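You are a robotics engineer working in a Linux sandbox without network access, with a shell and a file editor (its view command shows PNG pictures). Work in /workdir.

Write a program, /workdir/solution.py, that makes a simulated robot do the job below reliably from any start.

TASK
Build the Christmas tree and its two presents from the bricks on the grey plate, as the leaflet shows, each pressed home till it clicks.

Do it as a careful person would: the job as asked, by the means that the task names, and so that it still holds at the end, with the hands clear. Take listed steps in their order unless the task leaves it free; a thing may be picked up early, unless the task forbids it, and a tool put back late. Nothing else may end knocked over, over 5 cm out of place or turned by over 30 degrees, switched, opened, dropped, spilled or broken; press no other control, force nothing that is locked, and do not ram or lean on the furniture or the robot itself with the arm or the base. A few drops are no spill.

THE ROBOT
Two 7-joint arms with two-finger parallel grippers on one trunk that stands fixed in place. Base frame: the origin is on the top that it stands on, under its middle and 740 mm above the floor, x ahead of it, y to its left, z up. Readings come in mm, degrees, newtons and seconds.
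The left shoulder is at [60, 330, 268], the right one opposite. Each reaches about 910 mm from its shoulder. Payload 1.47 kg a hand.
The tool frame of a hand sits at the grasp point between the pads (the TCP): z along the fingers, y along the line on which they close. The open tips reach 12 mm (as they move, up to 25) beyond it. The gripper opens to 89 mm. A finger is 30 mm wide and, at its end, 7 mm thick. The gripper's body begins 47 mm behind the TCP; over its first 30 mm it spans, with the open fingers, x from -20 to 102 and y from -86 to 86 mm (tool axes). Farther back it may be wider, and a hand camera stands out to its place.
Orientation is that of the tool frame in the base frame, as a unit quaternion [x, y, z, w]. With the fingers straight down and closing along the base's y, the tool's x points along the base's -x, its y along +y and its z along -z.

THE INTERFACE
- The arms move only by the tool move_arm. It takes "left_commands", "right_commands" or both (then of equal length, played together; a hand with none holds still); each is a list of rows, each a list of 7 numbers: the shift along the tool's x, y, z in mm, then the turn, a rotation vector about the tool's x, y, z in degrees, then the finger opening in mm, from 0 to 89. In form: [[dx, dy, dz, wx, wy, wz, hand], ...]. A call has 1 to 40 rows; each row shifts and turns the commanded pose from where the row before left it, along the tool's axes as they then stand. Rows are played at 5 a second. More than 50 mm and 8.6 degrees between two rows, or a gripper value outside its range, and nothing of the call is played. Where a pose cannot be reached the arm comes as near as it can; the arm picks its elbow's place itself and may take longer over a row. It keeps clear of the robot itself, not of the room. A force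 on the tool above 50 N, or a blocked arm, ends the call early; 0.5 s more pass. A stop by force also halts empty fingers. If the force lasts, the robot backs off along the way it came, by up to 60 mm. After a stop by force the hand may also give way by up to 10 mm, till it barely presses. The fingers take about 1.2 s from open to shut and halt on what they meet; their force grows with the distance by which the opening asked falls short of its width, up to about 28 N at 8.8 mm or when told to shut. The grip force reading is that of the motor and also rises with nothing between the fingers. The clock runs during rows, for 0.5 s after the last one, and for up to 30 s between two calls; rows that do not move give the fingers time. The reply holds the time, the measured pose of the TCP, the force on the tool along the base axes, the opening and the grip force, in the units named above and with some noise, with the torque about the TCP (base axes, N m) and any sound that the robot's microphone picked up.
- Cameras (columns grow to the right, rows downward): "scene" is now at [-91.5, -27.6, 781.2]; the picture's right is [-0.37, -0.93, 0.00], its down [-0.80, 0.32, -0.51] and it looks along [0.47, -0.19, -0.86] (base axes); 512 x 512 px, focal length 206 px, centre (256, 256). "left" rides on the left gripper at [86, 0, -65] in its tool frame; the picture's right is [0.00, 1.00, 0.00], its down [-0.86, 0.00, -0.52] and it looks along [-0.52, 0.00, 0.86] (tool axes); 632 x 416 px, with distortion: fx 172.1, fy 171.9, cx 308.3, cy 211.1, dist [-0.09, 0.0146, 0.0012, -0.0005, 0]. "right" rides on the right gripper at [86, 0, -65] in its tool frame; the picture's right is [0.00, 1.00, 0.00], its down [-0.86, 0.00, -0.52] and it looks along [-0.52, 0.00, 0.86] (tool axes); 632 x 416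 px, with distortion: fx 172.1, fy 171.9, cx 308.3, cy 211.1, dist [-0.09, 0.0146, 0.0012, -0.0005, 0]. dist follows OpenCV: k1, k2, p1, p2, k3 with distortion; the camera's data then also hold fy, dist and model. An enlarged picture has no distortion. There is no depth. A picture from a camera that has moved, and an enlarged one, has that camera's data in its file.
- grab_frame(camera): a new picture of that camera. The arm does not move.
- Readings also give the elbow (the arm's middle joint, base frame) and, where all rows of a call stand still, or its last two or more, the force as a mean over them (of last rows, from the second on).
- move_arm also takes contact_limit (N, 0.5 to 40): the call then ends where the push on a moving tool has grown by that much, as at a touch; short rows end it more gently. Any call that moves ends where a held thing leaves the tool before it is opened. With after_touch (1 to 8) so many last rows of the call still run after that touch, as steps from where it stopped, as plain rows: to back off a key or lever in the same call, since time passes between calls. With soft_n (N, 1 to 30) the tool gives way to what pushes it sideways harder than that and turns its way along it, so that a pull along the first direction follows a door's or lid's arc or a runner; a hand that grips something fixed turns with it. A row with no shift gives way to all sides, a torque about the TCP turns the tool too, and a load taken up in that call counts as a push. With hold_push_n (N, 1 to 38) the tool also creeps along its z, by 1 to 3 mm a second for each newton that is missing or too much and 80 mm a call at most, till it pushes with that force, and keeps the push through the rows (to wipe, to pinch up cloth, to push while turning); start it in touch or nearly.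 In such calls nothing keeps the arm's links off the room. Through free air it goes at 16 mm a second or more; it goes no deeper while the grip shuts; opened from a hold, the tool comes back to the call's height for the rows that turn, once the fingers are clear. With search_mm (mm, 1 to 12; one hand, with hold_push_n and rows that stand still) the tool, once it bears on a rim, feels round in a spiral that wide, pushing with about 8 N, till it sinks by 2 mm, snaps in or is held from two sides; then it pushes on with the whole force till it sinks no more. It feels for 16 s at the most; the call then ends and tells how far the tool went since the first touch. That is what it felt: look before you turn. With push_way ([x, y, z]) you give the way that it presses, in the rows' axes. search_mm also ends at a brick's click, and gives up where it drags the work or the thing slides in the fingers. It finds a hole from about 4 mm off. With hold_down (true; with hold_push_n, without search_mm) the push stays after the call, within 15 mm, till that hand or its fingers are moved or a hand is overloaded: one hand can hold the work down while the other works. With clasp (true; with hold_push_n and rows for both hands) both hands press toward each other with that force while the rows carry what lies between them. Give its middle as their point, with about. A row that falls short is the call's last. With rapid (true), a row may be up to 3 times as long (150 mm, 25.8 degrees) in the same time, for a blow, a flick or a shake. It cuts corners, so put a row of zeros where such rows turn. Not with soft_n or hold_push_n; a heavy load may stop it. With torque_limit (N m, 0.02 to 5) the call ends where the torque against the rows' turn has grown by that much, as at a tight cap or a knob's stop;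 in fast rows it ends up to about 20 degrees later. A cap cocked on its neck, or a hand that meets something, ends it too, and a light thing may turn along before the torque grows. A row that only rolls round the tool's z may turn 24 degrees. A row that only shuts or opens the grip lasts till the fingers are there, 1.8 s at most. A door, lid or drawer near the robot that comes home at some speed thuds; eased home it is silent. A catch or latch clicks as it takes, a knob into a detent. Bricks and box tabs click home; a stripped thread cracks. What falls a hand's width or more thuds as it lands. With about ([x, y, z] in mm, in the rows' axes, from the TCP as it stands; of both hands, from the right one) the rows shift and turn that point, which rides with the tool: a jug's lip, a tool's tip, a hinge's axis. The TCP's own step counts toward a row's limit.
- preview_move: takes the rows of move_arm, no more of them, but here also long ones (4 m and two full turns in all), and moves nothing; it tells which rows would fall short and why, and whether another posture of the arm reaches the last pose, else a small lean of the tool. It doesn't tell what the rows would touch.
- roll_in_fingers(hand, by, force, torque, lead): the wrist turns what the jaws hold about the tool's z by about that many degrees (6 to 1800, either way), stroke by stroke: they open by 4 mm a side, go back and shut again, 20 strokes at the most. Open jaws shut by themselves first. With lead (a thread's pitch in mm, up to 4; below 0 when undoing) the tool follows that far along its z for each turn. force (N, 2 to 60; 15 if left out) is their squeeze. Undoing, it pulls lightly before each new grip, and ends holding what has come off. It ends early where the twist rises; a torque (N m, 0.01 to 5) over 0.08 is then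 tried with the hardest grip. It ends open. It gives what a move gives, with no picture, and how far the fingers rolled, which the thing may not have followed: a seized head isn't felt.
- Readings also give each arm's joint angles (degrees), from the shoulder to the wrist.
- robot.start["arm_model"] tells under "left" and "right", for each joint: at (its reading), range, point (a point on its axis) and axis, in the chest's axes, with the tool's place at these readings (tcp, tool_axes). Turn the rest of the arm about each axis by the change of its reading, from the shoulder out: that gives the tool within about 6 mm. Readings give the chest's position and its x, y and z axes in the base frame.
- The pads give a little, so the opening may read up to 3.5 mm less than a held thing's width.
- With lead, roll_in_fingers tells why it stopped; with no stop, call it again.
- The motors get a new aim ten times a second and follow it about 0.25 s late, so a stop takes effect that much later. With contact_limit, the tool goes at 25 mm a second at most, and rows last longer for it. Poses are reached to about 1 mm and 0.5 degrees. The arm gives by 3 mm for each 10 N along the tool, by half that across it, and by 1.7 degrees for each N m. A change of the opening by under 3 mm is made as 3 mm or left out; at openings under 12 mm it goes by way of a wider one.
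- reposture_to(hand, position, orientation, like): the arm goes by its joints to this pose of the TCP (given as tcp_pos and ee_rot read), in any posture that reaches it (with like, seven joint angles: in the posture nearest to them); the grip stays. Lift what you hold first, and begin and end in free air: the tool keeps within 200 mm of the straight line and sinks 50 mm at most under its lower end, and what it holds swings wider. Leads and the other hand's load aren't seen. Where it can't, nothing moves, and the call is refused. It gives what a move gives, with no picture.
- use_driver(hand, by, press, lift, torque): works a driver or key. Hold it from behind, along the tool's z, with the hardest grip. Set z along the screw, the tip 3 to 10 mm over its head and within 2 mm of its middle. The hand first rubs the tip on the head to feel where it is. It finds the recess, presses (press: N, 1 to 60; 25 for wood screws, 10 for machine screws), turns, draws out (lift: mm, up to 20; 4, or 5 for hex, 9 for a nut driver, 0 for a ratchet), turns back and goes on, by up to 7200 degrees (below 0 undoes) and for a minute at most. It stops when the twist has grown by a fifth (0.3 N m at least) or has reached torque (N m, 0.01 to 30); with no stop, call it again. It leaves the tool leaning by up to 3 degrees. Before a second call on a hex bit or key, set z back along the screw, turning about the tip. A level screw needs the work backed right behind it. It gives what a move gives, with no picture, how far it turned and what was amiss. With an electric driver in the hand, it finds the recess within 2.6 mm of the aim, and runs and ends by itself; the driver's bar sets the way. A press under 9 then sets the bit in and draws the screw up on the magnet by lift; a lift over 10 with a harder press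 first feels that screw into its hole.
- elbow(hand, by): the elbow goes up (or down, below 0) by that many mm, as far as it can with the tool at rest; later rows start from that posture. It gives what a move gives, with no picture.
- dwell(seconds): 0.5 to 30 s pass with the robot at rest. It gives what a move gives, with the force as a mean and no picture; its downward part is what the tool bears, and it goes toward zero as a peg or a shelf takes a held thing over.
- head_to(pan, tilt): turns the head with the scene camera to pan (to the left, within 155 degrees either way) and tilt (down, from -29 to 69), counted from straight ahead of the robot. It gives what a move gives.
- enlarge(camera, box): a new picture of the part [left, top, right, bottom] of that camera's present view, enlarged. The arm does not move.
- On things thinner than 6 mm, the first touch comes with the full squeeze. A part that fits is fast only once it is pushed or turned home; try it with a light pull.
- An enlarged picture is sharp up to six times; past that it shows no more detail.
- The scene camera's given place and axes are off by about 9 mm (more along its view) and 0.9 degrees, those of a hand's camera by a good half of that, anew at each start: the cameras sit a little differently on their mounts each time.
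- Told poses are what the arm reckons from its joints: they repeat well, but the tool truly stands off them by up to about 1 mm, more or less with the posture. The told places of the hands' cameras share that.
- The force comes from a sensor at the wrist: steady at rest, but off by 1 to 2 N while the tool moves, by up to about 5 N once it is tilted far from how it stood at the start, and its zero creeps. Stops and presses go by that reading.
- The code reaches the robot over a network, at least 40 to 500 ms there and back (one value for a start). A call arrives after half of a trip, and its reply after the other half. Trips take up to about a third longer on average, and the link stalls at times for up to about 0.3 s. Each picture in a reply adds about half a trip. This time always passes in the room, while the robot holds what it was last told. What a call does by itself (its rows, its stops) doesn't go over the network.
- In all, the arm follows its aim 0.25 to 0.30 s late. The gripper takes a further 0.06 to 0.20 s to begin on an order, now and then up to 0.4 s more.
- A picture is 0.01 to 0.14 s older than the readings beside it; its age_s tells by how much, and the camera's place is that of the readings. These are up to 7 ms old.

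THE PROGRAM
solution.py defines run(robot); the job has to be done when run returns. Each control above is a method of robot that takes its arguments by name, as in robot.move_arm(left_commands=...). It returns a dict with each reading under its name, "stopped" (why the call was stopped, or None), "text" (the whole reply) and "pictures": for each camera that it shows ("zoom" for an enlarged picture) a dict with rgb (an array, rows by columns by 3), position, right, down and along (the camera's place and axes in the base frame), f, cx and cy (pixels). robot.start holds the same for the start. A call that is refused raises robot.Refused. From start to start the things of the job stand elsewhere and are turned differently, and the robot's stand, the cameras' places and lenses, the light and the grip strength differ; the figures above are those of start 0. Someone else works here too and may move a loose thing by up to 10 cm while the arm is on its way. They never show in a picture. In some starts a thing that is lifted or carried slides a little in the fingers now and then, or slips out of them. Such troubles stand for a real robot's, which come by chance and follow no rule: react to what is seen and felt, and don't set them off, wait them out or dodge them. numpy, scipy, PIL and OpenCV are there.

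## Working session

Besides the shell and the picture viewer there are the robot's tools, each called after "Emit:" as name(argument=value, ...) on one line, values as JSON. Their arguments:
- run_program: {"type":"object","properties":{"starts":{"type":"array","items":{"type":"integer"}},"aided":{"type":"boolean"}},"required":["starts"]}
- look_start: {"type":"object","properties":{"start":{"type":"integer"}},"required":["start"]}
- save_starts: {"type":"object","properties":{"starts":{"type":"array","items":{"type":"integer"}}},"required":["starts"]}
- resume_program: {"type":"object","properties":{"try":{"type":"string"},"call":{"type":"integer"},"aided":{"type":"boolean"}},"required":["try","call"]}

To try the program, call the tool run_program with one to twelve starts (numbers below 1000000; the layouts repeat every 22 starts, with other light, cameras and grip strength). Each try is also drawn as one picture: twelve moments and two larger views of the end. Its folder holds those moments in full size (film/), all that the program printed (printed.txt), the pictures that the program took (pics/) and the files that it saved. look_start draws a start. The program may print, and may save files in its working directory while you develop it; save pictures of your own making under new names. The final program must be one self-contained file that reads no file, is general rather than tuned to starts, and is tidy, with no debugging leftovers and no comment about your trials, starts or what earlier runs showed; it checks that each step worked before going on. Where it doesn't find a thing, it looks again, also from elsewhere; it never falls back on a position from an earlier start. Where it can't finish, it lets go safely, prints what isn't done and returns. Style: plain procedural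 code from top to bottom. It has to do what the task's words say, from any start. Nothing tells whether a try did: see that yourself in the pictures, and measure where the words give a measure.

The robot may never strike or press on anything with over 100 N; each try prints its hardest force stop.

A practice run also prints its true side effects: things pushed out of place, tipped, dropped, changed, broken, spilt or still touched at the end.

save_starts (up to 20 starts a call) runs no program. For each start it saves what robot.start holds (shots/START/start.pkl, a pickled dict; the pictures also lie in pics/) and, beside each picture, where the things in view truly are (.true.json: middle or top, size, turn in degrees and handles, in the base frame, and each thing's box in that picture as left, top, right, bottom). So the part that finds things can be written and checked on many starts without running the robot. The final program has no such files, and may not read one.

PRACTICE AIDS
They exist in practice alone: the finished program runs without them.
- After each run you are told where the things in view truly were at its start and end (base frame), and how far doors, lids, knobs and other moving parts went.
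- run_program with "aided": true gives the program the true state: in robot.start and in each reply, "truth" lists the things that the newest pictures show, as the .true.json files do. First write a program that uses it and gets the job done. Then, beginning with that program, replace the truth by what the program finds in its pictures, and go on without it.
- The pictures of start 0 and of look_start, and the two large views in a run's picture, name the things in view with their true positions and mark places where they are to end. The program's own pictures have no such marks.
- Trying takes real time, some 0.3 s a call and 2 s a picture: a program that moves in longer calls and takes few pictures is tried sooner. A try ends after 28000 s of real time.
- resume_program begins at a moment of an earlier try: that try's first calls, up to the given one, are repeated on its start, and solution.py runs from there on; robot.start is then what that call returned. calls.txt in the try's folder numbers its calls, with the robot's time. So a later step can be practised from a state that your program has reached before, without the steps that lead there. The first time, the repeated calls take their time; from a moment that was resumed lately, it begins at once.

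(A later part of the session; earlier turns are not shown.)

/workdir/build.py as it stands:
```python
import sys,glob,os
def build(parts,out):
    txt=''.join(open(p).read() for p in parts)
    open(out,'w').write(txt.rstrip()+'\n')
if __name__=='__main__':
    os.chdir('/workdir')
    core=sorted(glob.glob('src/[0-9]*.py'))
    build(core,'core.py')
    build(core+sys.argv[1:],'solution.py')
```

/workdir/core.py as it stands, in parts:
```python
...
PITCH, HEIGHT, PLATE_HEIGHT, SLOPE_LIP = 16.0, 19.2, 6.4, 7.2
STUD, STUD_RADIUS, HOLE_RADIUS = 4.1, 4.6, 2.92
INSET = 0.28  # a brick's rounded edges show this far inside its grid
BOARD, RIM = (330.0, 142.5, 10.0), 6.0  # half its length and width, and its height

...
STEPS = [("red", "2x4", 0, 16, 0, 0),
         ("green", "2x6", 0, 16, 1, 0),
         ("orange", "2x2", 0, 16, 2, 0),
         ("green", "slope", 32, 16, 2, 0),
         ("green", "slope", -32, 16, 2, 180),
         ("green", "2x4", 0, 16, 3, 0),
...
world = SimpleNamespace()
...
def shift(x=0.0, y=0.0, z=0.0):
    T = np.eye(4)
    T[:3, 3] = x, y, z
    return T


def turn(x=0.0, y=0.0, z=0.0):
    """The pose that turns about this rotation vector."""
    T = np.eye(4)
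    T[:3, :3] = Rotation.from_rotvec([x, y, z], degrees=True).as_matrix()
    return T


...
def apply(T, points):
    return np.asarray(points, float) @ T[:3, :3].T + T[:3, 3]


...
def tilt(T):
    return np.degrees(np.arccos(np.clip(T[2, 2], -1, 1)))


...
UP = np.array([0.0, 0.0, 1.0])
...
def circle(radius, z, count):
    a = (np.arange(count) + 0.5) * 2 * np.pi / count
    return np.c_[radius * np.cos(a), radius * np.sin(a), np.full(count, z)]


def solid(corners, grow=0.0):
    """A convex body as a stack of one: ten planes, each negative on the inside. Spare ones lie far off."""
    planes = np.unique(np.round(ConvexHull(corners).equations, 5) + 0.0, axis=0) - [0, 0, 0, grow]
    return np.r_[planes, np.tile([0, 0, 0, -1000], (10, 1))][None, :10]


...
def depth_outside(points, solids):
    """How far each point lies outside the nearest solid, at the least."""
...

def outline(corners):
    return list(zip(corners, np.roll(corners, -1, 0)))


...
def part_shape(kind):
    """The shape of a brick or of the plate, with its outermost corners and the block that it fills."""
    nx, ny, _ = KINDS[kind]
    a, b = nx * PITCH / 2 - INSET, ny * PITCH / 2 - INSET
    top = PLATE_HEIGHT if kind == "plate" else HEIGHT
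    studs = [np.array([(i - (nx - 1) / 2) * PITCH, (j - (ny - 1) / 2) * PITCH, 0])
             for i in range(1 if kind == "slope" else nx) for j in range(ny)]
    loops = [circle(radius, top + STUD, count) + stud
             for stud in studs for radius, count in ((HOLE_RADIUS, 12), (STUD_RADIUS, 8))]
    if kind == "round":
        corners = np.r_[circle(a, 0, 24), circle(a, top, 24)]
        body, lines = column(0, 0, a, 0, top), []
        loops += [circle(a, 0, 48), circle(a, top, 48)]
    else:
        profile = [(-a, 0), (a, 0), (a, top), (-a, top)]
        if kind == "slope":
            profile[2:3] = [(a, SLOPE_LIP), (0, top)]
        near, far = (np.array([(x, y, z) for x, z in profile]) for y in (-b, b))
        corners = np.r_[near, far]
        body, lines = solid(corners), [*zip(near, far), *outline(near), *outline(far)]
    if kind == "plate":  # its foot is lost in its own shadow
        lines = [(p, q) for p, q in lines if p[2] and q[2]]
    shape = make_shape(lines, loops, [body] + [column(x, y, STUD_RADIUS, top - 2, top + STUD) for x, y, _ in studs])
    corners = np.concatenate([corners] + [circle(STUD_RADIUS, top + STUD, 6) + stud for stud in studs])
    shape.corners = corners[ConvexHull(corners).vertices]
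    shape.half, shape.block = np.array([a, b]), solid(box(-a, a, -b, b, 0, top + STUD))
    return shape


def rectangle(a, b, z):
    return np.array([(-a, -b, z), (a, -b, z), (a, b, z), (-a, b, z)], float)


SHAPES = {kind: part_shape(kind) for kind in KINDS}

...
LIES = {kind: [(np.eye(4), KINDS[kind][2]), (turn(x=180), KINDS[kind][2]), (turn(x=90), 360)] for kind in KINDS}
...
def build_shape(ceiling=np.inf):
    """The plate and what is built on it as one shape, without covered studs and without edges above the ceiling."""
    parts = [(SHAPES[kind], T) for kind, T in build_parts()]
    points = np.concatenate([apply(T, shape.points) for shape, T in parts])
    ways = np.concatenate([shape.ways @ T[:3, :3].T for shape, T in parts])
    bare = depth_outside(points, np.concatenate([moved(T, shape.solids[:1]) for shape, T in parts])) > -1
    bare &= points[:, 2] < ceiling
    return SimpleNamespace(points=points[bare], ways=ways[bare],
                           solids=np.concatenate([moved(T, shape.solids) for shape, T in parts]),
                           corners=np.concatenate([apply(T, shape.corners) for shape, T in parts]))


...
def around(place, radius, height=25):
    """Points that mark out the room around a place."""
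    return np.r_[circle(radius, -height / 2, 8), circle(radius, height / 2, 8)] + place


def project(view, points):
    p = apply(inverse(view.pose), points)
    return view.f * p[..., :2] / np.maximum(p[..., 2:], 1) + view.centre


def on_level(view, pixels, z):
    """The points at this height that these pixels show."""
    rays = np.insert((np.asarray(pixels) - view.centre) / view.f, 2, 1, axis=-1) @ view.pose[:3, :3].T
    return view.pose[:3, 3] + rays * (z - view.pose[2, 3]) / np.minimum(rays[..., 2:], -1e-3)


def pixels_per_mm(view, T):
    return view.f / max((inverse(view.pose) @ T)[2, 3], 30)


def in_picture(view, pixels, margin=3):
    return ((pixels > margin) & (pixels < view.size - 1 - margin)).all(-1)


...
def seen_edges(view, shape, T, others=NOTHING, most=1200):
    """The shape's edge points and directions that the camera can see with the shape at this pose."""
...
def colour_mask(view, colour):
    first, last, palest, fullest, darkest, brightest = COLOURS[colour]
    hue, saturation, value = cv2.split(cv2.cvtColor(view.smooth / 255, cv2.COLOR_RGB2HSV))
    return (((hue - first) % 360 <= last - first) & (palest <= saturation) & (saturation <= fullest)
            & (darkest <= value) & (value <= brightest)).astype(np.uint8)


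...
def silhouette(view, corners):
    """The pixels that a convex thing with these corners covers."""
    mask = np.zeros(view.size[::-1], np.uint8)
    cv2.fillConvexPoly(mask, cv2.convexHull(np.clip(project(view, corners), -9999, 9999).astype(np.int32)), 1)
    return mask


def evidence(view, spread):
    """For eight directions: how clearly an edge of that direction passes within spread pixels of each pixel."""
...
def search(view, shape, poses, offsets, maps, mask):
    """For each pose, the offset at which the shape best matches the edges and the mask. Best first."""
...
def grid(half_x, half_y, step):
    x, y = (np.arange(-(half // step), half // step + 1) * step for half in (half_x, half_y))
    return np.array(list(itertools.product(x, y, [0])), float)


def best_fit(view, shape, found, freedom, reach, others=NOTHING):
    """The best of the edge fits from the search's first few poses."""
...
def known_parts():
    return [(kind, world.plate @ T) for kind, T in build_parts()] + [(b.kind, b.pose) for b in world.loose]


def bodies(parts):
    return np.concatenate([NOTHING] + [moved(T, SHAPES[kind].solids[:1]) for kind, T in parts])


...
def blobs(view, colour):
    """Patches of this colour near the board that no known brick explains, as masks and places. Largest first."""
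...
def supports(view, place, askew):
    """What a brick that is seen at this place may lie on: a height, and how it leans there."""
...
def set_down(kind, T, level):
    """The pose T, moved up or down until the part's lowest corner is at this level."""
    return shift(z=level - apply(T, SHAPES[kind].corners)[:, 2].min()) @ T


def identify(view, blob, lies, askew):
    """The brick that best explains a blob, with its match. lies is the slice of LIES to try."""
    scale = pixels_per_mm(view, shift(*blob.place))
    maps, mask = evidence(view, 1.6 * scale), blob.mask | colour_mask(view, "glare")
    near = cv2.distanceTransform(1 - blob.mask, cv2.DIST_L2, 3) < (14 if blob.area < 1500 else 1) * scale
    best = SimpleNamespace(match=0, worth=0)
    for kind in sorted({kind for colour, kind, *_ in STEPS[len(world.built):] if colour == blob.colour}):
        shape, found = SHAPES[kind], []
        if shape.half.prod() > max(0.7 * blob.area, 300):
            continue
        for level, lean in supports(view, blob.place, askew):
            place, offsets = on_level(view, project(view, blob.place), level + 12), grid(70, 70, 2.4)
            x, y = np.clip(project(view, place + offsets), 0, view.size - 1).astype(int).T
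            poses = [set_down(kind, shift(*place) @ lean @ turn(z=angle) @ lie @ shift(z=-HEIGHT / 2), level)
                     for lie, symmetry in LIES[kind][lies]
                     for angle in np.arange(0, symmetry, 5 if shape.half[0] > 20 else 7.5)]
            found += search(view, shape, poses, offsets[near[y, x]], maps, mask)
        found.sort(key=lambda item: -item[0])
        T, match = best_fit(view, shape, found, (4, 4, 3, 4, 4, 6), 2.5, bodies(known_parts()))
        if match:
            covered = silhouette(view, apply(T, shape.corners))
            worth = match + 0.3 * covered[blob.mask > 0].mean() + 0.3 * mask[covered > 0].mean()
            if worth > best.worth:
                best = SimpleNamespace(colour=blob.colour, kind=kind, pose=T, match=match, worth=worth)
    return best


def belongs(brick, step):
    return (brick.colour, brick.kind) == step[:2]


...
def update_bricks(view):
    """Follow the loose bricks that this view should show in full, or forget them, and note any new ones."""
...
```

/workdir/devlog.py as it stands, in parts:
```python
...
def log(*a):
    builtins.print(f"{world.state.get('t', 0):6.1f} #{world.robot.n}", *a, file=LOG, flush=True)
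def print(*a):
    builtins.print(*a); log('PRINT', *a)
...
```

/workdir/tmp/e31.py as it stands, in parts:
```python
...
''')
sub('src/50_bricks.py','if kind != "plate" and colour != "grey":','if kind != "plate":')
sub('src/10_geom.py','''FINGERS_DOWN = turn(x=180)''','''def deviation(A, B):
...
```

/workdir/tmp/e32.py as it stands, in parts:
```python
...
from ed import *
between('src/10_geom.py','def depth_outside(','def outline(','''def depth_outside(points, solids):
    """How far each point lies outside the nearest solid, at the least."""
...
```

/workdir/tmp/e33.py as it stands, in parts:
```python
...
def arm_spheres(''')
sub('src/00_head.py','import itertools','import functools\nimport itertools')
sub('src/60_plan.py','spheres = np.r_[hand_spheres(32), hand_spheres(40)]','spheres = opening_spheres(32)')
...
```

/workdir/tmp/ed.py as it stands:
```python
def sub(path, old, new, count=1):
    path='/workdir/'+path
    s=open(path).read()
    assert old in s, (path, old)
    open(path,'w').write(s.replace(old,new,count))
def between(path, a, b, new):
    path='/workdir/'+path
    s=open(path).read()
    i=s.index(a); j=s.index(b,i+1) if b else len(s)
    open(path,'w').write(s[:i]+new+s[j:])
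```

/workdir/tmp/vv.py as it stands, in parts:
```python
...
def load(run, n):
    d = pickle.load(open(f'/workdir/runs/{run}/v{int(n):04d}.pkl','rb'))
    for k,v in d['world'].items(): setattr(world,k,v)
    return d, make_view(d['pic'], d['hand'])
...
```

```bash
cd /workdir; for f in devlog.py toss.py toss_all.py stat.sh lg.sh seated.sh tmp/vv.py tmp/ed.py tmp/c5.py; do echo "=== $f"; cat $f; done; ls runs | tail -30; ls runs/028_start16 | head -20
```

```text
=== devlog.py


# ---- development only: tracing
import pickle, time, traceback, os, builtins
np.set_printoptions(precision=2, suppress=True, linewidth=200)
LOG = open('log.txt', 'w') if not globals().get('NOLOG') else None
def log(*a):
    builtins.print(f"{world.state.get('t', 0):6.1f} #{world.robot.n}", *a, file=LOG, flush=True)
def print(*a):
    builtins.print(*a); log('PRINT', *a)
class Proxy:
    def __init__(s, r): s.r = r; s.n = 0; s.start = r.start; s.Refused = r.Refused
    def __getattr__(s, k):
        f = getattr(s.r, k)
        def g(**a):
            s.n += 1
            o = f(**a)
            if k == 'enlarge':
                pickle.dump(dict(pic=o['pictures']['zoom'], hand=a['camera'], truth=o.get('truth'), world=snapshot()), open(f'v{s.n:04d}.pkl', 'wb'))
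            elif (o.get('stopped') and 'as much as was asked' not in o['stopped']) or o.get('heard'):
                log('   ', k, {x: y for x, y in a.items() if 'commands' not in x and x in ('hold_push_n', 'search_mm', 'contact_limit')}, 'stopped:', o.get('stopped'), 'heard:', o.get('heard'), {x: y for x, y in o.items() if 'went' in x or 'search' in x or 'felt' in x}, [o[h + '_ft_force'] for h in HANDS if h + '_commands' in a])
            return o
        return g
def snapshot():
    w = {k: v for k, v in vars(world).items() if k not in ('robot', 'lenses', 'state')}
    w['state'] = {k: v for k, v in world.state.items() if k not in ('pictures', 'arm_model')}
    return w
def P(T): return np.r_[T[:3, 3], heading(T), tilt(T)].round(1)
def trace(name, show):
    f = globals()[name]
    def g(*a, **k):
        t = time.process_time()
        try: r = f(*a, **k)
        except Trouble as e:
            log(name, 'TROUBLE', e); raise
        s = show(r, *a, **k)
        if s is not None: log(name, s, f'({time.process_time() - t:.1f}s)')
        return r
    globals()[name] = g
LAST = []
def _fit(r, view, shape, *a, **k):
    LAST.append(round(r[1], 2))
trace('fit_edges', _fit)
trace('find_board_and_leaflet', lambda r: f'{P(world.board)} {P(world.leaflet)}')
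trace('find_again', lambda r, v, n, T, c: f'{n} {P(r)} {max(LAST[-6:])}')
trace('search_build', lambda r, *a, **k: f'{P(r[0]) if r[1] else None} {r[1]:.2f}')
trace('calibrate', lambda r, h: f'{h} {twist(world.correction[h])} {P(world.plate)}')
trace('identify', lambda r, v, b, l, s: f'{b.colour} {b.place.round()} {b.area:.0f} {l.start} {s} -> ' + (f'{r.kind} {P(r.pose)} {r.match:.2f}' if r.match else 'none'))
trace('survey', lambda r: f'{len(world.loose)} missing {dict(missing_bricks())}')
trace('plan_pick', lambda r, b, a: 'None' if r is None else f'lim {r.limit} {r.hand} {r.brick.colour} {r.brick.kind} {P(r.brick.pose)} grip {twist(r.grasp.grip @ FINGERS_DOWN)} gap {r.grasp.gap} cost {r.grasp.cost:.1f} q {r.joints.round()}')
trace('look_at_held', lambda r, h, *a: f'{twist(world.held[h].grip @ FINGERS_DOWN)} {LAST[-1]} gap {world.state[h + "_finger_gap"]}' if not a else None)
trace('sight', lambda r, h, t: f'off {twist(r)} m {LAST[-2:]} grip {twist(world.held[h].grip @ FINGERS_DOWN)} plate {P(world.plate)}')
trace('height_over_seat', lambda r, v, s: f'{r} {LAST[-2:]}')
trace('press_held', lambda r, *a: f'{r}')
trace('press_from_above', lambda r, *a: f'{r}')
trace('locate_build', lambda r, h, s: f'{P(world.plate)} {LAST[-1]}')
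trace('plan_put_down', lambda r, h: f'{P(r[0])} {P(r[1].pose)}')
trace('put_down', lambda r, h: f'{P(world.loose[-1].pose)}')
trace('touch_down', lambda r, h, d: f'{bool(r)} {twist(inverse(world.plate @ seat(STEPS[len(world.built)])) @ tool_pose(h) @ world.held[h].grip) if world.held[h] else None}')
trace('press', lambda r, h, f: f'{f} click {r} grip force {world.state[h + "_gripper_force"]}')
trace('hover', lambda r, *a: None if r else 'NOT AS EXPECTED')
trace('build_step', lambda r, s: f'DONE {s[:2]}')
_run = run
def run(robot):
    _run(Proxy(robot))
=== toss.py
# ---- development only: toss bricks so that they lie anyhow
def toss(hand, rng):
    held = world.held[hand]
    for _ in range(200):
        spot = apply(world.board, [rng.uniform(-260, 260), rng.uniform(-80, 70), rng.uniform(70, 150)])
        tool = shift(*spot) @ turn(z=rng.uniform(0, 360)) @ FINGERS_DOWN @ turn(y=rng.uniform(-75, 75)) @ turn(x=rng.uniform(-65, 65))
        if tilt(tool @ FINGERS_DOWN) < 50: continue
        q, fine = reachable(hand, tool, carried_spheres(hand), 25)
        if fine[0] and abs(q[0, 4]) < 100:
            travel(hand, q[0]); break
    set_gap(hand, 70); world.held[hand] = None
    log('TOSSED', held.colour, held.kind, tool_pose(hand)[:3, 3])
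=== toss_all.py
def toss_all():
    rng = np.random.default_rng(int(abs(world.leaflet[0, 3]) * 100))
    hand = nearer_hands()[0]
    todo = [(b.colour, b.kind, b.pose) for b in world.loose]
    def one(colour, kind, T):
        for look_ in (1, 0):
            bs = [b for b in world.loose if b.colour == colour and apart(b.pose, T) < 15]
            if not bs: return
            plan = plan_grasp(hand, bs[0], 1, True)
            if not plan: return
            if look_:
                set_gap(hand, plan.grasp.gap); travel(hand, plan.joints)
                update_bricks(look(hand, around(middle(bs[0].pose), SHAPES[kind].half[0] + 50)))
        if deviation(plan.grasp.tool @ shift(z=-LOOK_BACK), tool_pose(hand)) > 12: travel(hand, plan.joints)
        pick(plan); toss(hand, rng)
    for i, t in enumerate(todo):
        if not attempt('toss', one, *t): attempt('back', back_off)
        h = overlook(0, -50)
        if i % 3 == 2:
            global missing_bricks
            survey_once()
    for h in HANDS: park(h)
    world.state = world.robot.move_arm(left_commands=[[0,0,0,0,0,0,89]], right_commands=[[0,0,0,0,0,0,89]])
    log('TOSSING OVER')
def survey_once():
    world.loose = []
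    hand = overlook(0, -50)
    for end in (-1, 1):
        view = look(hand, apply(world.board @ shift(end * 250), rectangle(300, 260, 10)))
        for colour in BRICK_COLOURS:
            for blob in blobs(view, colour):
                if any(np.linalg.norm(blob.place - still.place) < 20 for still in blobs(view, colour)):
                    update_bricks(look(hand, around(blob.place, 70)))
_set_out = set_out
def set_out():
    _set_out(); toss_all(); survey()
    for b in list(world.loose):
        hand = nearer_hands()[0]
        plan = plan_pick([b], False) if tilt(b.pose) > 45 else None
        if plan and plan.hand == hand:
            set_gap(hand, plan.grasp.gap)
            if attempt('go', travel, hand, plan.joints):
                look(hand, around(middle(b.pose), SHAPES[b.kind].half[0] + 50)); log('CLOSE', b.colour, b.kind, P(b.pose))
    raise Trouble('enough')
=== stat.sh
#!/bin/bash
# per run: troubles, failed presses, put-downs, hovers
for r in "$@"; do echo "$r: presses $(grep -c ' press 2[48]' runs/$r/log.txt) unclicked $(grep -c ' press 2[48] click False' runs/$r/log.txt) above $(grep -c ' press 38' runs/$r/log.txt) putdowns $(grep -c ' put_down \[' runs/$r/log.txt) hover $(grep -c 'NOT AS' runs/$r/log.txt) calib $(grep -c ' calibrate' runs/$r/log.txt) done $(grep -c 'DONE' runs/$r/log.txt) end $(tail -1 runs/$r/log.txt | awk '{print $1}')"; grep -E "PRINT|stopped: [^N]|heard: [^cN]" runs/$r/log.txt | sed -e 's/  */ /g' | cut -c1-170; done
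=== lg.sh
#!/bin/bash
# lg.sh run from_call [to_call]
awk -v a=${2:-0} -v b=${3:-99999} '{n=substr($2,2)+0; if (n>=a && n<=b) print}' runs/$1/log.txt | grep -v "${4:-find_again}" | sed -e 's/  */ /g' -e 's/ ([0-9.]*s)$//' | cut -c1-220
=== seated.sh
#!/bin/bash
for r in "$@"; do echo $r; grep -A1 "press 2[48]" runs/$r/log.txt | grep -v "^--" | sed -e 's/  */ /g' -e 's/ plate .*//' -e 's/grip force.*//' | paste - - | cut -c1-170; done
=== tmp/vv.py
import sys, pickle, numpy as np, cv2
sys.path.insert(0,'/workdir')
import core
from core import *
def load(run, n):
    d = pickle.load(open(f'/workdir/runs/{run}/v{int(n):04d}.pkl','rb'))
    for k,v in d['world'].items(): setattr(world,k,v)
    return d, make_view(d['pic'], d['hand'])
def draw(img, view, shape, T, col, others=NOTHING, s=1):
    p,_ = seen_edges(view, shape, T, others, most=3000)
    for x,y in (project(view, apply(T,p))+0.5)*s-0.5: cv2.circle(img,(int(round(x)),int(round(y))),0,col,-1)
def mont(ims, cols, name='/workdir/tmp/a.png'):
    h=max(i.shape[0] for i in ims); w=max(i.shape[1] for i in ims)
    rows=(len(ims)+cols-1)//cols
    M=np.zeros((h*rows,w*cols,3),np.uint8)
    for k,i in enumerate(ims): M[k//cols*h:k//cols*h+i.shape[0],k%cols*w:k%cols*w+i.shape[1]]=i
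    cv2.imwrite(name,M)
if __name__=='__main__':
    ims=[]; over = '-o' in sys.argv
    args=[a for a in sys.argv[1:] if a!='-o']
    run=None
    for a in args:
        if '_' in a: run=a; continue
        d,view=load(run,a)
        img=d['pic']['rgb'][...,::-1].copy()
        if over:
            h=world.held.get(d['hand'])
            o=NOTHING
            if h:
                draw(img,view,SHAPES[h.kind],view.tool@h.grip,(255,255,0)); o=moved(view.tool@h.grip,SHAPES[h.kind].solids)
            draw(img,view,build_shape(),world.plate,(255,0,255),o)
            for b in world.loose: draw(img,view,SHAPES[b.kind],b.pose,(255,255,255),o)
        cv2.putText(img,f'{run} {a}',(5,15),0,0.5,(0,255,255),1)
        ims.append(img)
    mont(ims, 2 if len(ims)<=6 else 3)
=== tmp/ed.py
def sub(path, old, new, count=1):
    path='/workdir/'+path
    s=open(path).read()
    assert old in s, (path, old)
    open(path,'w').write(s.replace(old,new,count))
def between(path, a, b, new):
    path='/workdir/'+path
    s=open(path).read()
    i=s.index(a); j=s.index(b,i+1) if b else len(s)
    open(path,'w').write(s[:i]+new+s[j:])
=== tmp/c5.py
import sys,glob; sys.path.insert(0,'/workdir/tmp')
from vv import *
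np.set_printoptions(precision=1, suppress=True, linewidth=220)
run=sys.argv[1]; last=None
for f in sorted(glob.glob(f'runs/{run}/v*.pkl')):
    d=pickle.load(open(f,'rb'))
    for t in d['truth'] or []:
        if sys.argv[2] in t['name'] and (t['centre'],t['yaw'])!=last:
            last=(t['centre'],t['yaw']); print(f[-8:-4],last,t['tilt'])
022_start7
023_start0
023_start1
023_start2
023_start3
023_start4
023_start5
024_start12
024_start13
024_start14
024_start16
024_start19
024_start3
024_start8
024_start9
025_start24
025_start28
025_start29
025_start32
025_start33
025_start37
025_start39
025_start40
025_start42
025_start43
028_start16
028_start37
028_start40
028_start5
029_start16
calls.txt
film
film.png
log.txt
pics
printed.txt
solution.py
v0007.pkl
v0008.pkl
v0009.pkl
v0011.pkl
v0013.pkl
v0015.pkl
v0017.pkl
v0019.pkl
v0020.pkl
v0021.pkl
v0022.pkl
v0023.pkl
v0024.pkl
```

```bash
cd /workdir; python3 build.py devlog.py; cat > tmp/e0.py <<'E'
import sys,glob; sys.path.insert(0,'/workdir/tmp')
from vv import *
for run in ('028_start40','028_start37','028_start16','028_start5'):
    fs=sorted(glob.glob(f'runs/{run}/v*.pkl'))
    d=pickle.load(open(fs[-1],'rb'))
    print(run,len(fs),fs[-1])
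    if run.endswith('40'): print(d['truth'][0])
    last={}
    for f in fs:
        d=pickle.load(open(f,'rb'))
        for t in d['truth'] or []: last[t['name']]=t
    for n,t in last.items(): print('  ',n,t.get('centre'),t.get('yaw'),t.get('tilt'))
E
python3 tmp/e0.py | cut -c1-400; ./lg.sh 028_start16 224 999
```

```text
028_start40 109 runs/028_start40/v0277.pkl
{'name': 'grey base plate', 'centre': [482.0, -206.0, 15.0], 'size': [128.0, 96.0, 11.0], 'yaw': 0.0, 'tilt': 0, 'foot_top_z': [10.0, 21.0]}
   grey base plate [482.0, -206.0, 15.0] 0.0 0
   red two-by-four brick [314.0, -165.0, 22.0] -176.0 0
   green two-by-six brick [117.0, -182.0, 16.0] 62.0 90
   orange two-by-two brick [720.0, -208.0, 26.0] 3.0 90
   green two-by-two sloped brick [360.0, -182.0, 26.0] 57.0 90
   green two-by-four brick [544.0, -204.0, 32.0] -140.0 19
   green two-by-two brick [732.0, -271.0, 22.0] -132.0 0
   yellow round brick [171.0, -303.0, 26.0] 141.0 90
   blue two-by-two brick [289.0, -132.0, 26.0] 164.0 90
   red two-by-two brick [266.0, -223.0, 26.0] -18.0 90
   brick board [480.0, -205.0, 5.0] 0.0 0
   brick tree leaflet [538.0, 107.0, 133.0] 7.0 0
028_start37 102 runs/028_start37/v0253.pkl
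   grey base plate [518.0, 206.0, 15.0] 180.0 0
   red two-by-four brick [486.0, 265.0, 29.0] -74.0 13
   green two-by-six brick [356.0, 146.0, 26.0] -92.0 154
   orange two-by-two brick [300.0, 237.0, 26.0] -88.0 90
   green two-by-two sloped brick [419.0, 164.0, 16.0] 76.0 140
   green two-by-four brick [595.0, 214.0, 29.0] 12.0 13
   green two-by-two brick [975.0, 302.0, 12.0] 35.0 0
   yellow round brick [386.0, 236.0, 26.0] 162.0 90
   blue two-by-two brick [299.0, 185.0, 27.0] 43.0 141
   red two-by-two brick [313.0, 154.0, 26.0] 128.0 90
   brick board [520.0, 205.0, 5.0] -180.0 0
   brick tree leaflet [558.0, -104.0, 133.0] -171.0 0
028_start16 125 runs/028_start16/v0288.pkl
   grey base plate [506.0, 82.0, 15.0] 90.0 0
   red two-by-four brick [490.0, 163.0, 28.0] 114.0 11
   green two-by-six brick [558.0, -133.0, 22.0] -143.0 0
   orange two-by-two brick [274.0, 270.0, 16.0] 125.0 90
   green two-by-two sloped brick [421.0, 200.0, 26.0] -54.0 90
   green two-by-four brick [524.0, -46.0, 22.0] -57.0 180
   green two-by-two brick [619.0, -282.0, 12.0] -146.0 0
   yellow round brick [440.0, 84.0, 26.0] -92.0 90
   blue two-by-two brick [593.0, 191.0, 22.0] -120.0 0
   red two-by-two brick [597.0, 269.0, 22.0] -78.0 0
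   brick board [505.0, 80.0, 5.0] 90.0 0
   brick tree leaflet [183.0, -30.0, 133.0] 101.0 0
028_start5 106 runs/028_start5/v0264.pkl
   grey base plate [482.0, -206.0, 15.0] 0.0 0
   red two-by-four brick [222.0, -282.0, 22.0] -96.0 0
   green two-by-six brick [273.0, -198.0, 27.0] 7.0 117
   orange two-by-two brick [498.0, -190.0, 32.0] -42.0 0
   green two-by-two sloped brick [551.0, -179.0, 33.0] 10.0 75
   green two-by-four brick [564.0, -337.0, 22.0] -75.0 0
   green two-by-two brick [55.0, -188.0, 12.0] -52.0 0
   yellow round brick [248.0, -316.0, 26.0] 89.0 90
   blue two-by-two brick [567.0, -278.0, 26.0] -50.0 90
   red two-by-two brick [363.0, -271.0, 22.0] 14.0 180
   brick board [480.0, -205.0, 5.0] 0.0 0
   brick tree leaflet [472.0, 98.0, 133.0] -11.0 0
 487.7 #224 TOSSING OVER
 489.6 #228 search_build [504.6 82.9 10.3 89.8 0.4] 0.83
 489.6 #230 identify red [485. 165. 20.] 2642 None False -> 2x4 [488.7 161.7 17.3 114.3 10.9] 0.84
 489.6 #230 identify yellow [434. 85. 20.] 1100 None False -> round [439.6 85.8 11. 68.2 2.4] 0.28
 489.6 #230 identify yellow [434. 85. 20.] 1100 1 False -> round [449.4 84.9 24.4 -87.1 89. ] 0.82
 489.6 #230 identify green [522. 175. 20.] 1103 None False -> slope [519. 174.5 10. 146.6 3.5] 0.32
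 489.6 #230 identify green [522. 175. 20.] 1103 1 False -> 2x2 [516.7 165.1 22.3 151.3 83.3] 0.59
 489.6 #230 identify green [522. 175. 20.] 1103 None True -> 2x2 [529. 181.6 29.4 -34.1 104.9] 0.78
 489.6 #230 identify green [478. 216. 20.] 1083 None False -> slope [476.6 215.1 11.4 116. 8. ] 0.43
 489.6 #230 identify green [478. 216. 20.] 1083 1 False -> slope [480.9 209.8 32.8 129.2 169.7] 0.63
 489.6 #230 identify green [478. 216. 20.] 1083 None True -> slope [482.2 211. 37.8 111.1 154.6] 0.96
 489.6 #231 identify orange [280. 252. 20.] 635 None False -> 2x2 [271.5 267.2 0. 65.9 0.6] 0.63
 489.6 #231 identify orange [280. 252. 20.] 635 1 False -> 2x2 [261.1 263.3 16.9 127.1 90.8] 0.98
 489.6 #232 identify green [ 556. -130. 20.] 3868 None False -> 2x6 [ 557.2 -131.7 8.9 37.2 0.4] 0.92
 489.6 #233 identify green [521. -47. 20.] 2781 None False -> 2x4 [523.3 -44.9 13. 123.9 1.1] 0.57
 489.6 #233 identify green [521. -47. 20.] 2781 1 False -> 2x4 [ 523.5 -44.4 32.6 -116.7 179. ] 0.95
 489.6 #234 identify green [413. 206. 20.] 1563 None False -> slope [412.3 204.1 8.8 -53.5 4.1] 0.31
 489.6 #234 identify green [413. 206. 20.] 1563 1 False -> slope [413.8 211.4 26.3 117.3 89.6] 0.88
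 489.6 #235 identify green [ 631. -154. 20.] 1366 None False -> slope [ 631.4 -155.9 9.1 71.1 0.2] 0.92
 489.6 #235 identify green [ 617. -262. 20.] 1261 None False -> 2x2 [ 619.2 -280.1 -2.2 33.9 0.5] 0.90
 489.6 #236 identify red [595. 271. 20.] 1411 None False -> 2x2 [595.4 269.9 11.5 12.6 0.7] 0.93
 489.6 #236 identify blue [591. 193. 20.] 1274 None False -> 2x2 [591.3 192. 10.8 60.6 0.6] 0.94
 568.3 #269 survey 12 missing {('green', 'slope'): 1}
 568.3 #269 plan_pick lim 1 left yellow round [449.4 84.9 24.4 -87.1 89. ] grip [-15.6 0. 16.95 72.12 -66.2 -73.36] gap 47 cost 2.0 q [ 33. 7. 0. 132. -0. 42. -149.]
 578.0 #272 CLOSE yellow round [449.4 84.9 24.4 -87.1 89. ]
 578.0 #272 plan_pick lim 5 left green 2x2 [529. 181.6 29.4 -34.1 104.9] grip [ -7.25 -0.93 21.21 116.36 -116.36 -20.59] gap 67 cost 45.8 q [ -2. 67. 1. 45. 29. 115. -145.]
 589.1 #275 CLOSE green 2x2 [529. 181.6 29.4 -34.1 104.9]
 589.1 #275 plan_pick lim 1 left orange 2x2 [261.1 263.3 16.9 127.1 90.8] grip [ 6.4 0. 22.39 58.71 58.71 75.42] gap 47 cost 3.8 q [ 5. -26. 0. 164. 11. 54. -146.]
 595.7 #278 CLOSE orange 2x2 [261.1 263.3 16.9 127.1 90.8]
 595.7 #278 plan_pick lim 3 left green 2x4 [ 523.5 -44.4 32.6 -116.7 179. ] grip [ 2.26 0. 14.41 -174.23 -0. 45.22] gap 47 cost 7.5 q [ 35. 17. 5. 128. 49. 9. 116.]
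 603.9 #280 CLOSE green 2x4 [ 523.5 -44.4 32.6 -116.7 179. ]
 603.9 #280 plan_pick lim 3 left green slope [482.4 210.8 38.3 111. 154.5] grip [ 0.18 2.29 15.1 -0. 109.5 0. ] gap 56 cost 24.2 q [ 37. 35. -1. 97. -28. 86. 148.]
 609.6 #284 CLOSE green slope [482.4 210.8 38.3 111. 154.5]
 609.6 #284 plan_pick lim 1 left green slope [413.8 211.4 26.3 117.3 89.6] grip [ -12.6 -0. 16.93 126.85 0. -127.7 ] gap 47 cost 1.0 q [ 20. -5. 0. 145. 0. 40. -43.]
 618.1 #288 CLOSE green slope [413.8 211.4 26.3 117.3 89.6]
 618.1 #288 PRINT Trouble with finding the things: enough.
 618.1 #288 PRINT Nothing is built.
```

```bash
cd /workdir; cat > tmp/e1.py <<'E'
import sys,glob,time; sys.path.insert(0,'/workdir/tmp')
from vv import *
import core
np.set_printoptions(precision=1, suppress=True, linewidth=220)
def kind_of(n):
    if 'sloped' in n: return 'slope'
    if 'round' in n: return 'round'
    if 'by-six' in n: return '2x6'
    if 'by-four' in n: return '2x4'
    if 'by-two' in n: return '2x2'
runs=sys.argv[1:]
tot=Counter()
for run in runs:
    L=open(f'runs/{run}/log.txt').read().splitlines()
    first=min(int(l.split()[1][1:]) for l in L if 'TOSSED' in l)
    calls=sorted({int(l.split()[1][1:]) for l in L if (' identify ' in l or 'CLOSE' in l)})
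    for n in calls:
        if n<first: continue
        try: d,view=load(run,n)
        except FileNotFoundError: continue
        world.loose=[]
        t0=time.time()
        update_bricks(view)
        truth=[t for t in d['truth'] if kind_of(t['name'])]
        got=set()
        for b in world.loose:
            c=apply(b.pose,[0,0,11.65])
            cand=[(np.linalg.norm(c-t['centre']),i) for i,t in enumerate(truth) if t['name'].startswith(b.colour)]
            if not cand: print(run,n,'GHOST',b.colour,b.kind,c); tot['ghost']+=1; continue
            dist,i=min(cand); t=truth[i]; got.add(i)
            ok=kind_of(t['name'])==b.kind and dist<6 and abs(tilt(b.pose)-t['tilt'])<10
            up='up' if t['tilt']<30 else 'odd'
            tot[up,ok]+=1
            if not ok: print(run,n,'WRONG',b.colour,b.kind,c,round(tilt(b.pose)),round(b.match,2),'| true',kind_of(t['name']),t['centre'],t['tilt'])
        for i,t in enumerate(truth):
            px=project(view,around(np.array(t['centre']),28))
            if i not in got and in_picture(view,px,5).all():
                tot['missed']+=1; print(run,n,'MISSED',t['name'],t['centre'],t['tilt'])
        tot['time']+=time.time()-t0
print(sorted(tot.items(),key=str))
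E
export OMP_NUM_THREADS=1; (python3 tmp/e1.py 028_start40 028_start37 > tmp/e1a.txt 2>&1 &  python3 tmp/e1.py 028_start16 028_start5 > tmp/e1b.txt 2>&1; wait); cat tmp/e1a.txt tmp/e1b.txt
```

```text
Still running in the background as job /tmp/bash_jobs.1000/4d530b20dded (pid 7342).
```

```bash
cd /workdir; cat tmp/e1a.txt tmp/e1b.txt
```

```text
028_start40 223 WRONG green 2x6 [ 112.9 -177.1   16.1] 90 0.9 | true 2x6 [117.0, -182.0, 16.0] 90
028_start40 228 WRONG green slope [ 771.9 -175.7   25.5] 87 0.85 | true slope [755.0, -181.0, 26.0] 90
028_start40 239 WRONG green 2x6 [ 111.8 -177.2   16. ] 90 0.89 | true 2x6 [117.0, -182.0, 16.0] 90
028_start40 244 WRONG green slope [ 769.9 -177.    26.1] 86 0.84 | true slope [755.0, -181.0, 26.0] 90
028_start40 259 WRONG green slope [ 438.  -243.4   18.6] 8 0.69 | true slope [360.0, -182.0, 26.0] 90
028_start40 259 MISSED red two-by-four brick [314.0, -165.0, 22.0] 0
028_start40 265 MISSED yellow round brick [171.0, -303.0, 26.0] 90
028_start37 100 WRONG green 2x2 [317.1 201.3  22.6] 1 0.87 | true 2x4 [300.0, 202.0, 22.0] 0
028_start37 112 WRONG green 2x4 [363.8 132.2  50.6] 90 0.74 | true 2x6 [358.0, 146.0, 27.0] 139
028_start37 125 MISSED green two-by-six brick [356.0, 146.0, 26.0] 154
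028_start37 125 MISSED green two-by-four brick [300.0, 204.0, 22.0] 0
028_start37 125 MISSED green two-by-two sloped brick [385.0, 198.0, 22.0] 0
028_start37 131 MISSED green two-by-four brick [300.0, 204.0, 22.0] 0
028_start37 173 WRONG red 2x2 [314.  154.2  31.9] 90 0.86 | true 2x2 [313.0, 154.0, 26.0] 90
028_start37 173 MISSED green two-by-six brick [356.0, 146.0, 26.0] 154
028_start37 173 MISSED green two-by-four brick [300.0, 204.0, 22.0] 0
028_start37 173 MISSED green two-by-two sloped brick [385.0, 198.0, 22.0] 0
028_start37 174 WRONG yellow round [387.6 234.   32.2] 92 0.68 | true round [386.0, 236.0, 26.0] 90
028_start37 174 MISSED green two-by-four brick [300.0, 204.0, 22.0] 0
028_start37 174 MISSED green two-by-two sloped brick [385.0, 198.0, 22.0] 0
028_start37 210 WRONG blue 2x2 [303.4 189.1  32.3] 158 0.76 | true 2x2 [299.0, 185.0, 27.0] 141
028_start37 210 MISSED green two-by-six brick [356.0, 146.0, 26.0] 154
028_start37 210 MISSED green two-by-two sloped brick [385.0, 198.0, 22.0] 0
028_start37 211 WRONG yellow round [387.1 234.3  31.9] 92 0.65 | true round [386.0, 236.0, 26.0] 90
028_start37 211 MISSED green two-by-two sloped brick [385.0, 198.0, 22.0] 0
028_start37 217 WRONG yellow round [387.6 234.6  32.7] 92 0.66 | true round [386.0, 236.0, 26.0] 90
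028_start37 226 WRONG blue 2x2 [303.2 187.3  31.6] 158 0.75 | true 2x2 [299.0, 185.0, 27.0] 141
028_start37 226 MISSED green two-by-six brick [356.0, 146.0, 26.0] 154
028_start37 226 MISSED green two-by-two sloped brick [385.0, 198.0, 22.0] 0
028_start37 227 MISSED green two-by-two sloped brick [385.0, 198.0, 22.0] 0
028_start37 235 WRONG orange 2x2 [286.4 472.1  11.5] 5 0.83 | true 2x2 [300.0, 237.0, 26.0] 90
028_start37 235 WRONG blue 2x2 [280.2 361.3  20.9] 5 0.66 | true 2x2 [299.0, 185.0, 27.0] 141
028_start37 235 MISSED red two-by-two brick [313.0, 154.0, 26.0] 90
028_start37 244 MISSED green two-by-six brick [356.0, 146.0, 26.0] 154
028_start37 244 MISSED blue two-by-two brick [299.0, 185.0, 27.0] 141
028_start37 248 MISSED green two-by-two sloped brick [436.0, 258.0, 22.0] 0
028_start37 248 MISSED green two-by-two sloped brick [385.0, 198.0, 22.0] 0
028_start37 248 MISSED green two-by-two sloped brick [419.0, 164.0, 16.0] 140
028_start37 248 MISSED yellow round brick [386.0, 236.0, 26.0] 90
[('missed', 24), ('time', 506.12820386886597), (('odd', np.False_), 14), (('odd', np.True_), 77), (('up', False), 1), (('up', np.True_), 80)]
028_start16 162 WRONG green 2x2 [523.2 172.2  26.4] 105 0.78 | true slope [524.0, 171.0, 24.0] 105
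028_start16 215 WRONG green 2x2 [523.3 172.1  25.4] 105 0.78 | true slope [524.0, 171.0, 24.0] 105
028_start16 216 WRONG orange 2x2 [268.3 267.7  15.8] 89 0.83 | true 2x2 [274.0, 270.0, 16.0] 90
028_start16 230 WRONG green 2x2 [522.9 172.2  26.4] 105 0.78 | true slope [524.0, 171.0, 24.0] 105
028_start16 275 WRONG green 2x2 [523.6 172.   23.3] 105 0.92 | true slope [524.0, 171.0, 24.0] 105
028_start16 280 MISSED green two-by-four brick [524.0, -46.0, 22.0] 180
028_start16 284 WRONG green 2x2 [483.8 206.2  25.9] 97 0.86 | true slope [485.0, 206.0, 26.0] 155
028_start16 284 WRONG green 2x2 [524.5 171.8  23. ] 87 0.74 | true slope [524.0, 171.0, 24.0] 105
028_start5 176 MISSED red two-by-four brick [222.0, -282.0, 22.0] 0
028_start5 229 WRONG green 2x6 [ 275.1 -201.3   32. ] 116 0.83 | true 2x6 [273.0, -198.0, 27.0] 117
028_start5 245 WRONG green 2x6 [ 275.  -201.6   32.1] 116 0.83 | true 2x6 [273.0, -198.0, 27.0] 117
028_start5 253 WRONG green 2x2 [ 548.9 -180.9   26.6] 79 0.73 | true slope [551.0, -179.0, 33.0] 75
028_start5 258 MISSED green two-by-two sloped brick [228.0, -227.0, 16.0] 140
028_start5 261 WRONG orange 2x2 [ 219.5 -267.3   20.7] 2 0.58 | true 2x2 [498.0, -190.0, 32.0] 0
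028_start5 261 WRONG green 2x4 [  27.7 -184.6   22.5] 11 0.85 | true 2x2 [55.0, -188.0, 12.0] 0
028_start5 261 WRONG green slope [   6.2 -176.3   15.4] 12 0.91 | true 2x2 [55.0, -188.0, 12.0] 0
028_start5 261 MISSED green two-by-two sloped brick [228.0, -227.0, 16.0] 140
[('missed', 4), ('time', 774.5201754570007), (('odd', False), 10), (('odd', np.True_), 52), (('up', np.False_), 3), (('up', np.True_), 89)]
```

```bash
cd /workdir; python3 tmp/vv.py 028_start16 275 284 280 028_start5 258 028_start37 248 028_start40 265
```

```text
(no output)
```

View /workdir/tmp/a.png

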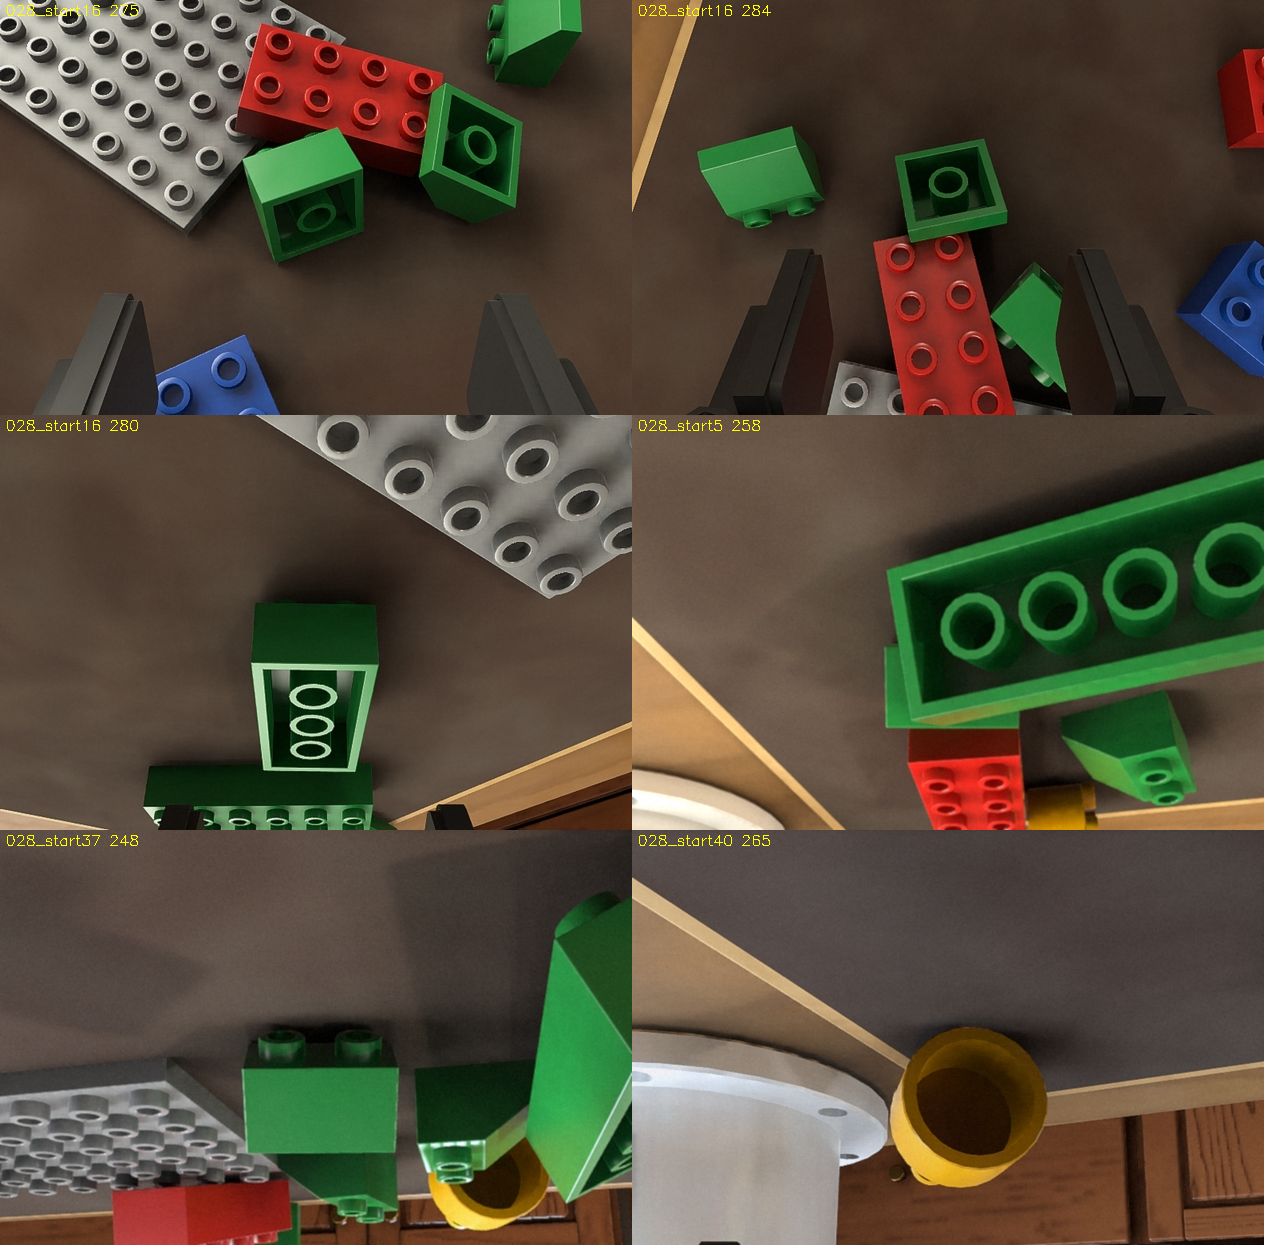

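```bash
cd /workdir; cat > tmp/p.py <<'E'
import sys; sys.path.insert(0,'/workdir/tmp')
from ed import *
sub('src/00_head.py','''STUD, STUD_RADIUS, HOLE_RADIUS = 4.1, 4.6, 2.92
''','''STUD, STUD_RADIUS, HOLE_RADIUS = 4.1, 4.6, 2.92
WALL, TUBE_RADII = 2.8, (4.9, 6.5)  # as seen from below
''')
sub('src/10_geom.py','''def outline(corners):''','''def rectangle(a, b, z):
    return np.array([(-a, -b, z), (a, -b, z), (a, b, z), (-a, b, z)], float)


def outline(corners):''')
sub('src/10_geom.py','''def rectangle(a, b, z):
    return np.array([(-a, -b, z), (a, -b, z), (a, b, z), (-a, b, z)], float)


SHAPES =''','''SHAPES =''')
sub('src/10_geom.py','''        loops += [circle(a, 0, 48), circle(a, top, 48)]
''','''        loops += [circle(a, 0, 48), circle(a, top, 48), circle(a - WALL, 0, 32)]
''')
sub('src/10_geom.py','''        body, lines = solid(corners), [*zip(near, far), *outline(near), *outline(far)]
    if kind == "plate":  # its foot is lost in its own shadow
        lines = [(p, q) for p, q in lines if p[2] and q[2]]
''','''        body, lines = solid(corners), [*zip(near, far), *outline(near), *outline(far)]
        if kind == "plate":  # its foot is lost in its own shadow
            lines = [(p, q) for p, q in lines if p[2] and q[2]]
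        else:
            lines += outline(rectangle(a - WALL, b - WALL, 0))
            loops += [circle(radius, 0, 14) + [(i - nx / 2) * PITCH, 0, 0] for i in range(1, nx) for radius in TUBE_RADII]
''')
sub('src/10_geom.py','''    bare = depth_outside(points, np''','''    bare = depth_outside(points + 2 * UP, np''')
between('src/50_bricks.py','def identify(','def belongs(','''def worth(view, blob, mask, shape, T, match):
    """How well a shape at this pose explains a blob: by its edges' match, their number and its outline."""
    covered = silhouette(view, apply(T, shape.corners))
    edges = len(seen_edges(view, shape, T)[0]) / np.sqrt(shape.half.prod())
    return match + EDGEW * np.log(edges + 1) + 0.3 * covered[blob.mask > 0].mean() + 0.3 * mask[covered > 0].mean()


def identify(view, blob, lies, askew):
    """The brick that best explains a blob, with its match. lies is the slice of LIES to try."""
    scale = pixels_per_mm(view, shift(*blob.place))
    maps, mask = evidence(view, 1.6 * scale), blob.mask | colour_mask(view, "glare")
    near = cv2.distanceTransform(1 - blob.mask, cv2.DIST_L2, 3) < (14 if blob.area < 1500 else 1) * scale
    rests = []
    for level, lean in supports(view, blob.place, askew):
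        place, offsets = on_level(view, project(view, blob.place), level + 12), grid(70, 70, 2.4)
        x, y = np.clip(project(view, place + offsets), 0, view.size - 1).astype(int).T
        rests.append((shift(*place) @ lean, level, offsets[near[y, x]]))
    kinds = {kind for colour, kind, *_ in STEPS[len(world.built):]
             if colour == blob.colour and SHAPES[kind].half.prod() < max(0.7 * blob.area, 300)}
    best = SimpleNamespace(match=0, worth=0)
    for kind, (lie, symmetry) in [(kind, lie) for kind in sorted(kinds) for lie in LIES[kind][lies]]:
        shape, found = SHAPES[kind], []
        for rest, level, offsets in rests:
            poses = [set_down(kind, rest @ turn(z=angle) @ lie @ shift(z=-HEIGHT / 2), level)
                     for angle in np.arange(0, symmetry, 5 if shape.half[0] > 20 else 7.5)]
            found += search(view, shape, poses, offsets, maps, mask)
        found.sort(key=lambda item: -item[0])
        T, match = best_fit(view, shape, found, (4, 4, 3, 4, 4, 6), 2.5, bodies(known_parts()))
        if match:
            brick = SimpleNamespace(colour=blob.colour, kind=kind, pose=T, match=match,
                                    worth=worth(view, blob, mask, shape, T, match))
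            if REC is not None: REC.append((brick, len(seen_edges(view, shape, T)[0])))
            best = max(best, brick, key=lambda b: b.worth)
    return best

EDGEW, REC = 0.1, None

''')
E
python3 tmp/p.py; python3 build.py devlog.py
cat > tmp/e2.py <<'E'
# record all candidates for blobs near true odd bricks (and some upright ones)
import sys,glob,time; sys.path.insert(0,'/workdir/tmp')
from vv import *
import core
def kind_of(n):
    for k,v in (('sloped','slope'),('round','round'),('by-six','2x6'),('by-four','2x4'),('by-two','2x2')):
        if k in n: return v
out=[]
for run in sys.argv[2:]:
    L=open(f'runs/{run}/log.txt').read().splitlines()
    over=min(int(l.split()[1][1:]) for l in L if 'TOSSING OVER' in l)
    calls=sorted({int(l.split()[1][1:]) for l in L if (' identify ' in l or 'CLOSE' in l)})
    for n in calls:
        if n<over: continue
        try: d,view=load(run,n)
        except FileNotFoundError: continue
        world.loose=[]
        truth=[t for t in d['truth'] if kind_of(t['name'])]
        if not truth: continue
        t=min(truth,key=lambda t:np.linalg.norm(project(view,np.array(t['centre']))-view.size/2))
        colour=t['name'].split()[0]
        bs=[b for b in blobs(view,colour) if np.linalg.norm(project(view,b.place)-project(view,np.array(t['centre'])))<40*pixels_per_mm(view,shift(*t['centre']))]
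        if not bs: print(run,n,'no blob',t['name']); continue
        stages=[]
        for lies,askew in ((slice(1),False),(slice(1,None),False),(slice(None),True)):
            core.REC=[]; t0=time.time()
            identify(view,bs[0],lies,askew); stages.append(core.REC); print(round(time.time()-t0,1),end=' ')
        print(run,n,flush=True)
        out.append(dict(run=run,n=n,t=t,kind=kind_of(t['name']),stages=stages,whole=bs[0].whole))
pickle.dump(out,open(sys.argv[1],'wb'))
E
export OMP_NUM_THREADS=1; (python3 tmp/e2.py tmp/e2a.pkl 028_start40 028_start37 > tmp/e1a.txt 2>&1 &  python3 tmp/e2.py tmp/e2b.pkl 028_start16 028_start5 > tmp/e1b.txt 2>&1; wait); tail -n 40 tmp/e1a.txt tmp/e1b.txt
```

```text
Still running in the background as job /tmp/bash_jobs.1000/2d237b0a9507 (pid 7467).
```

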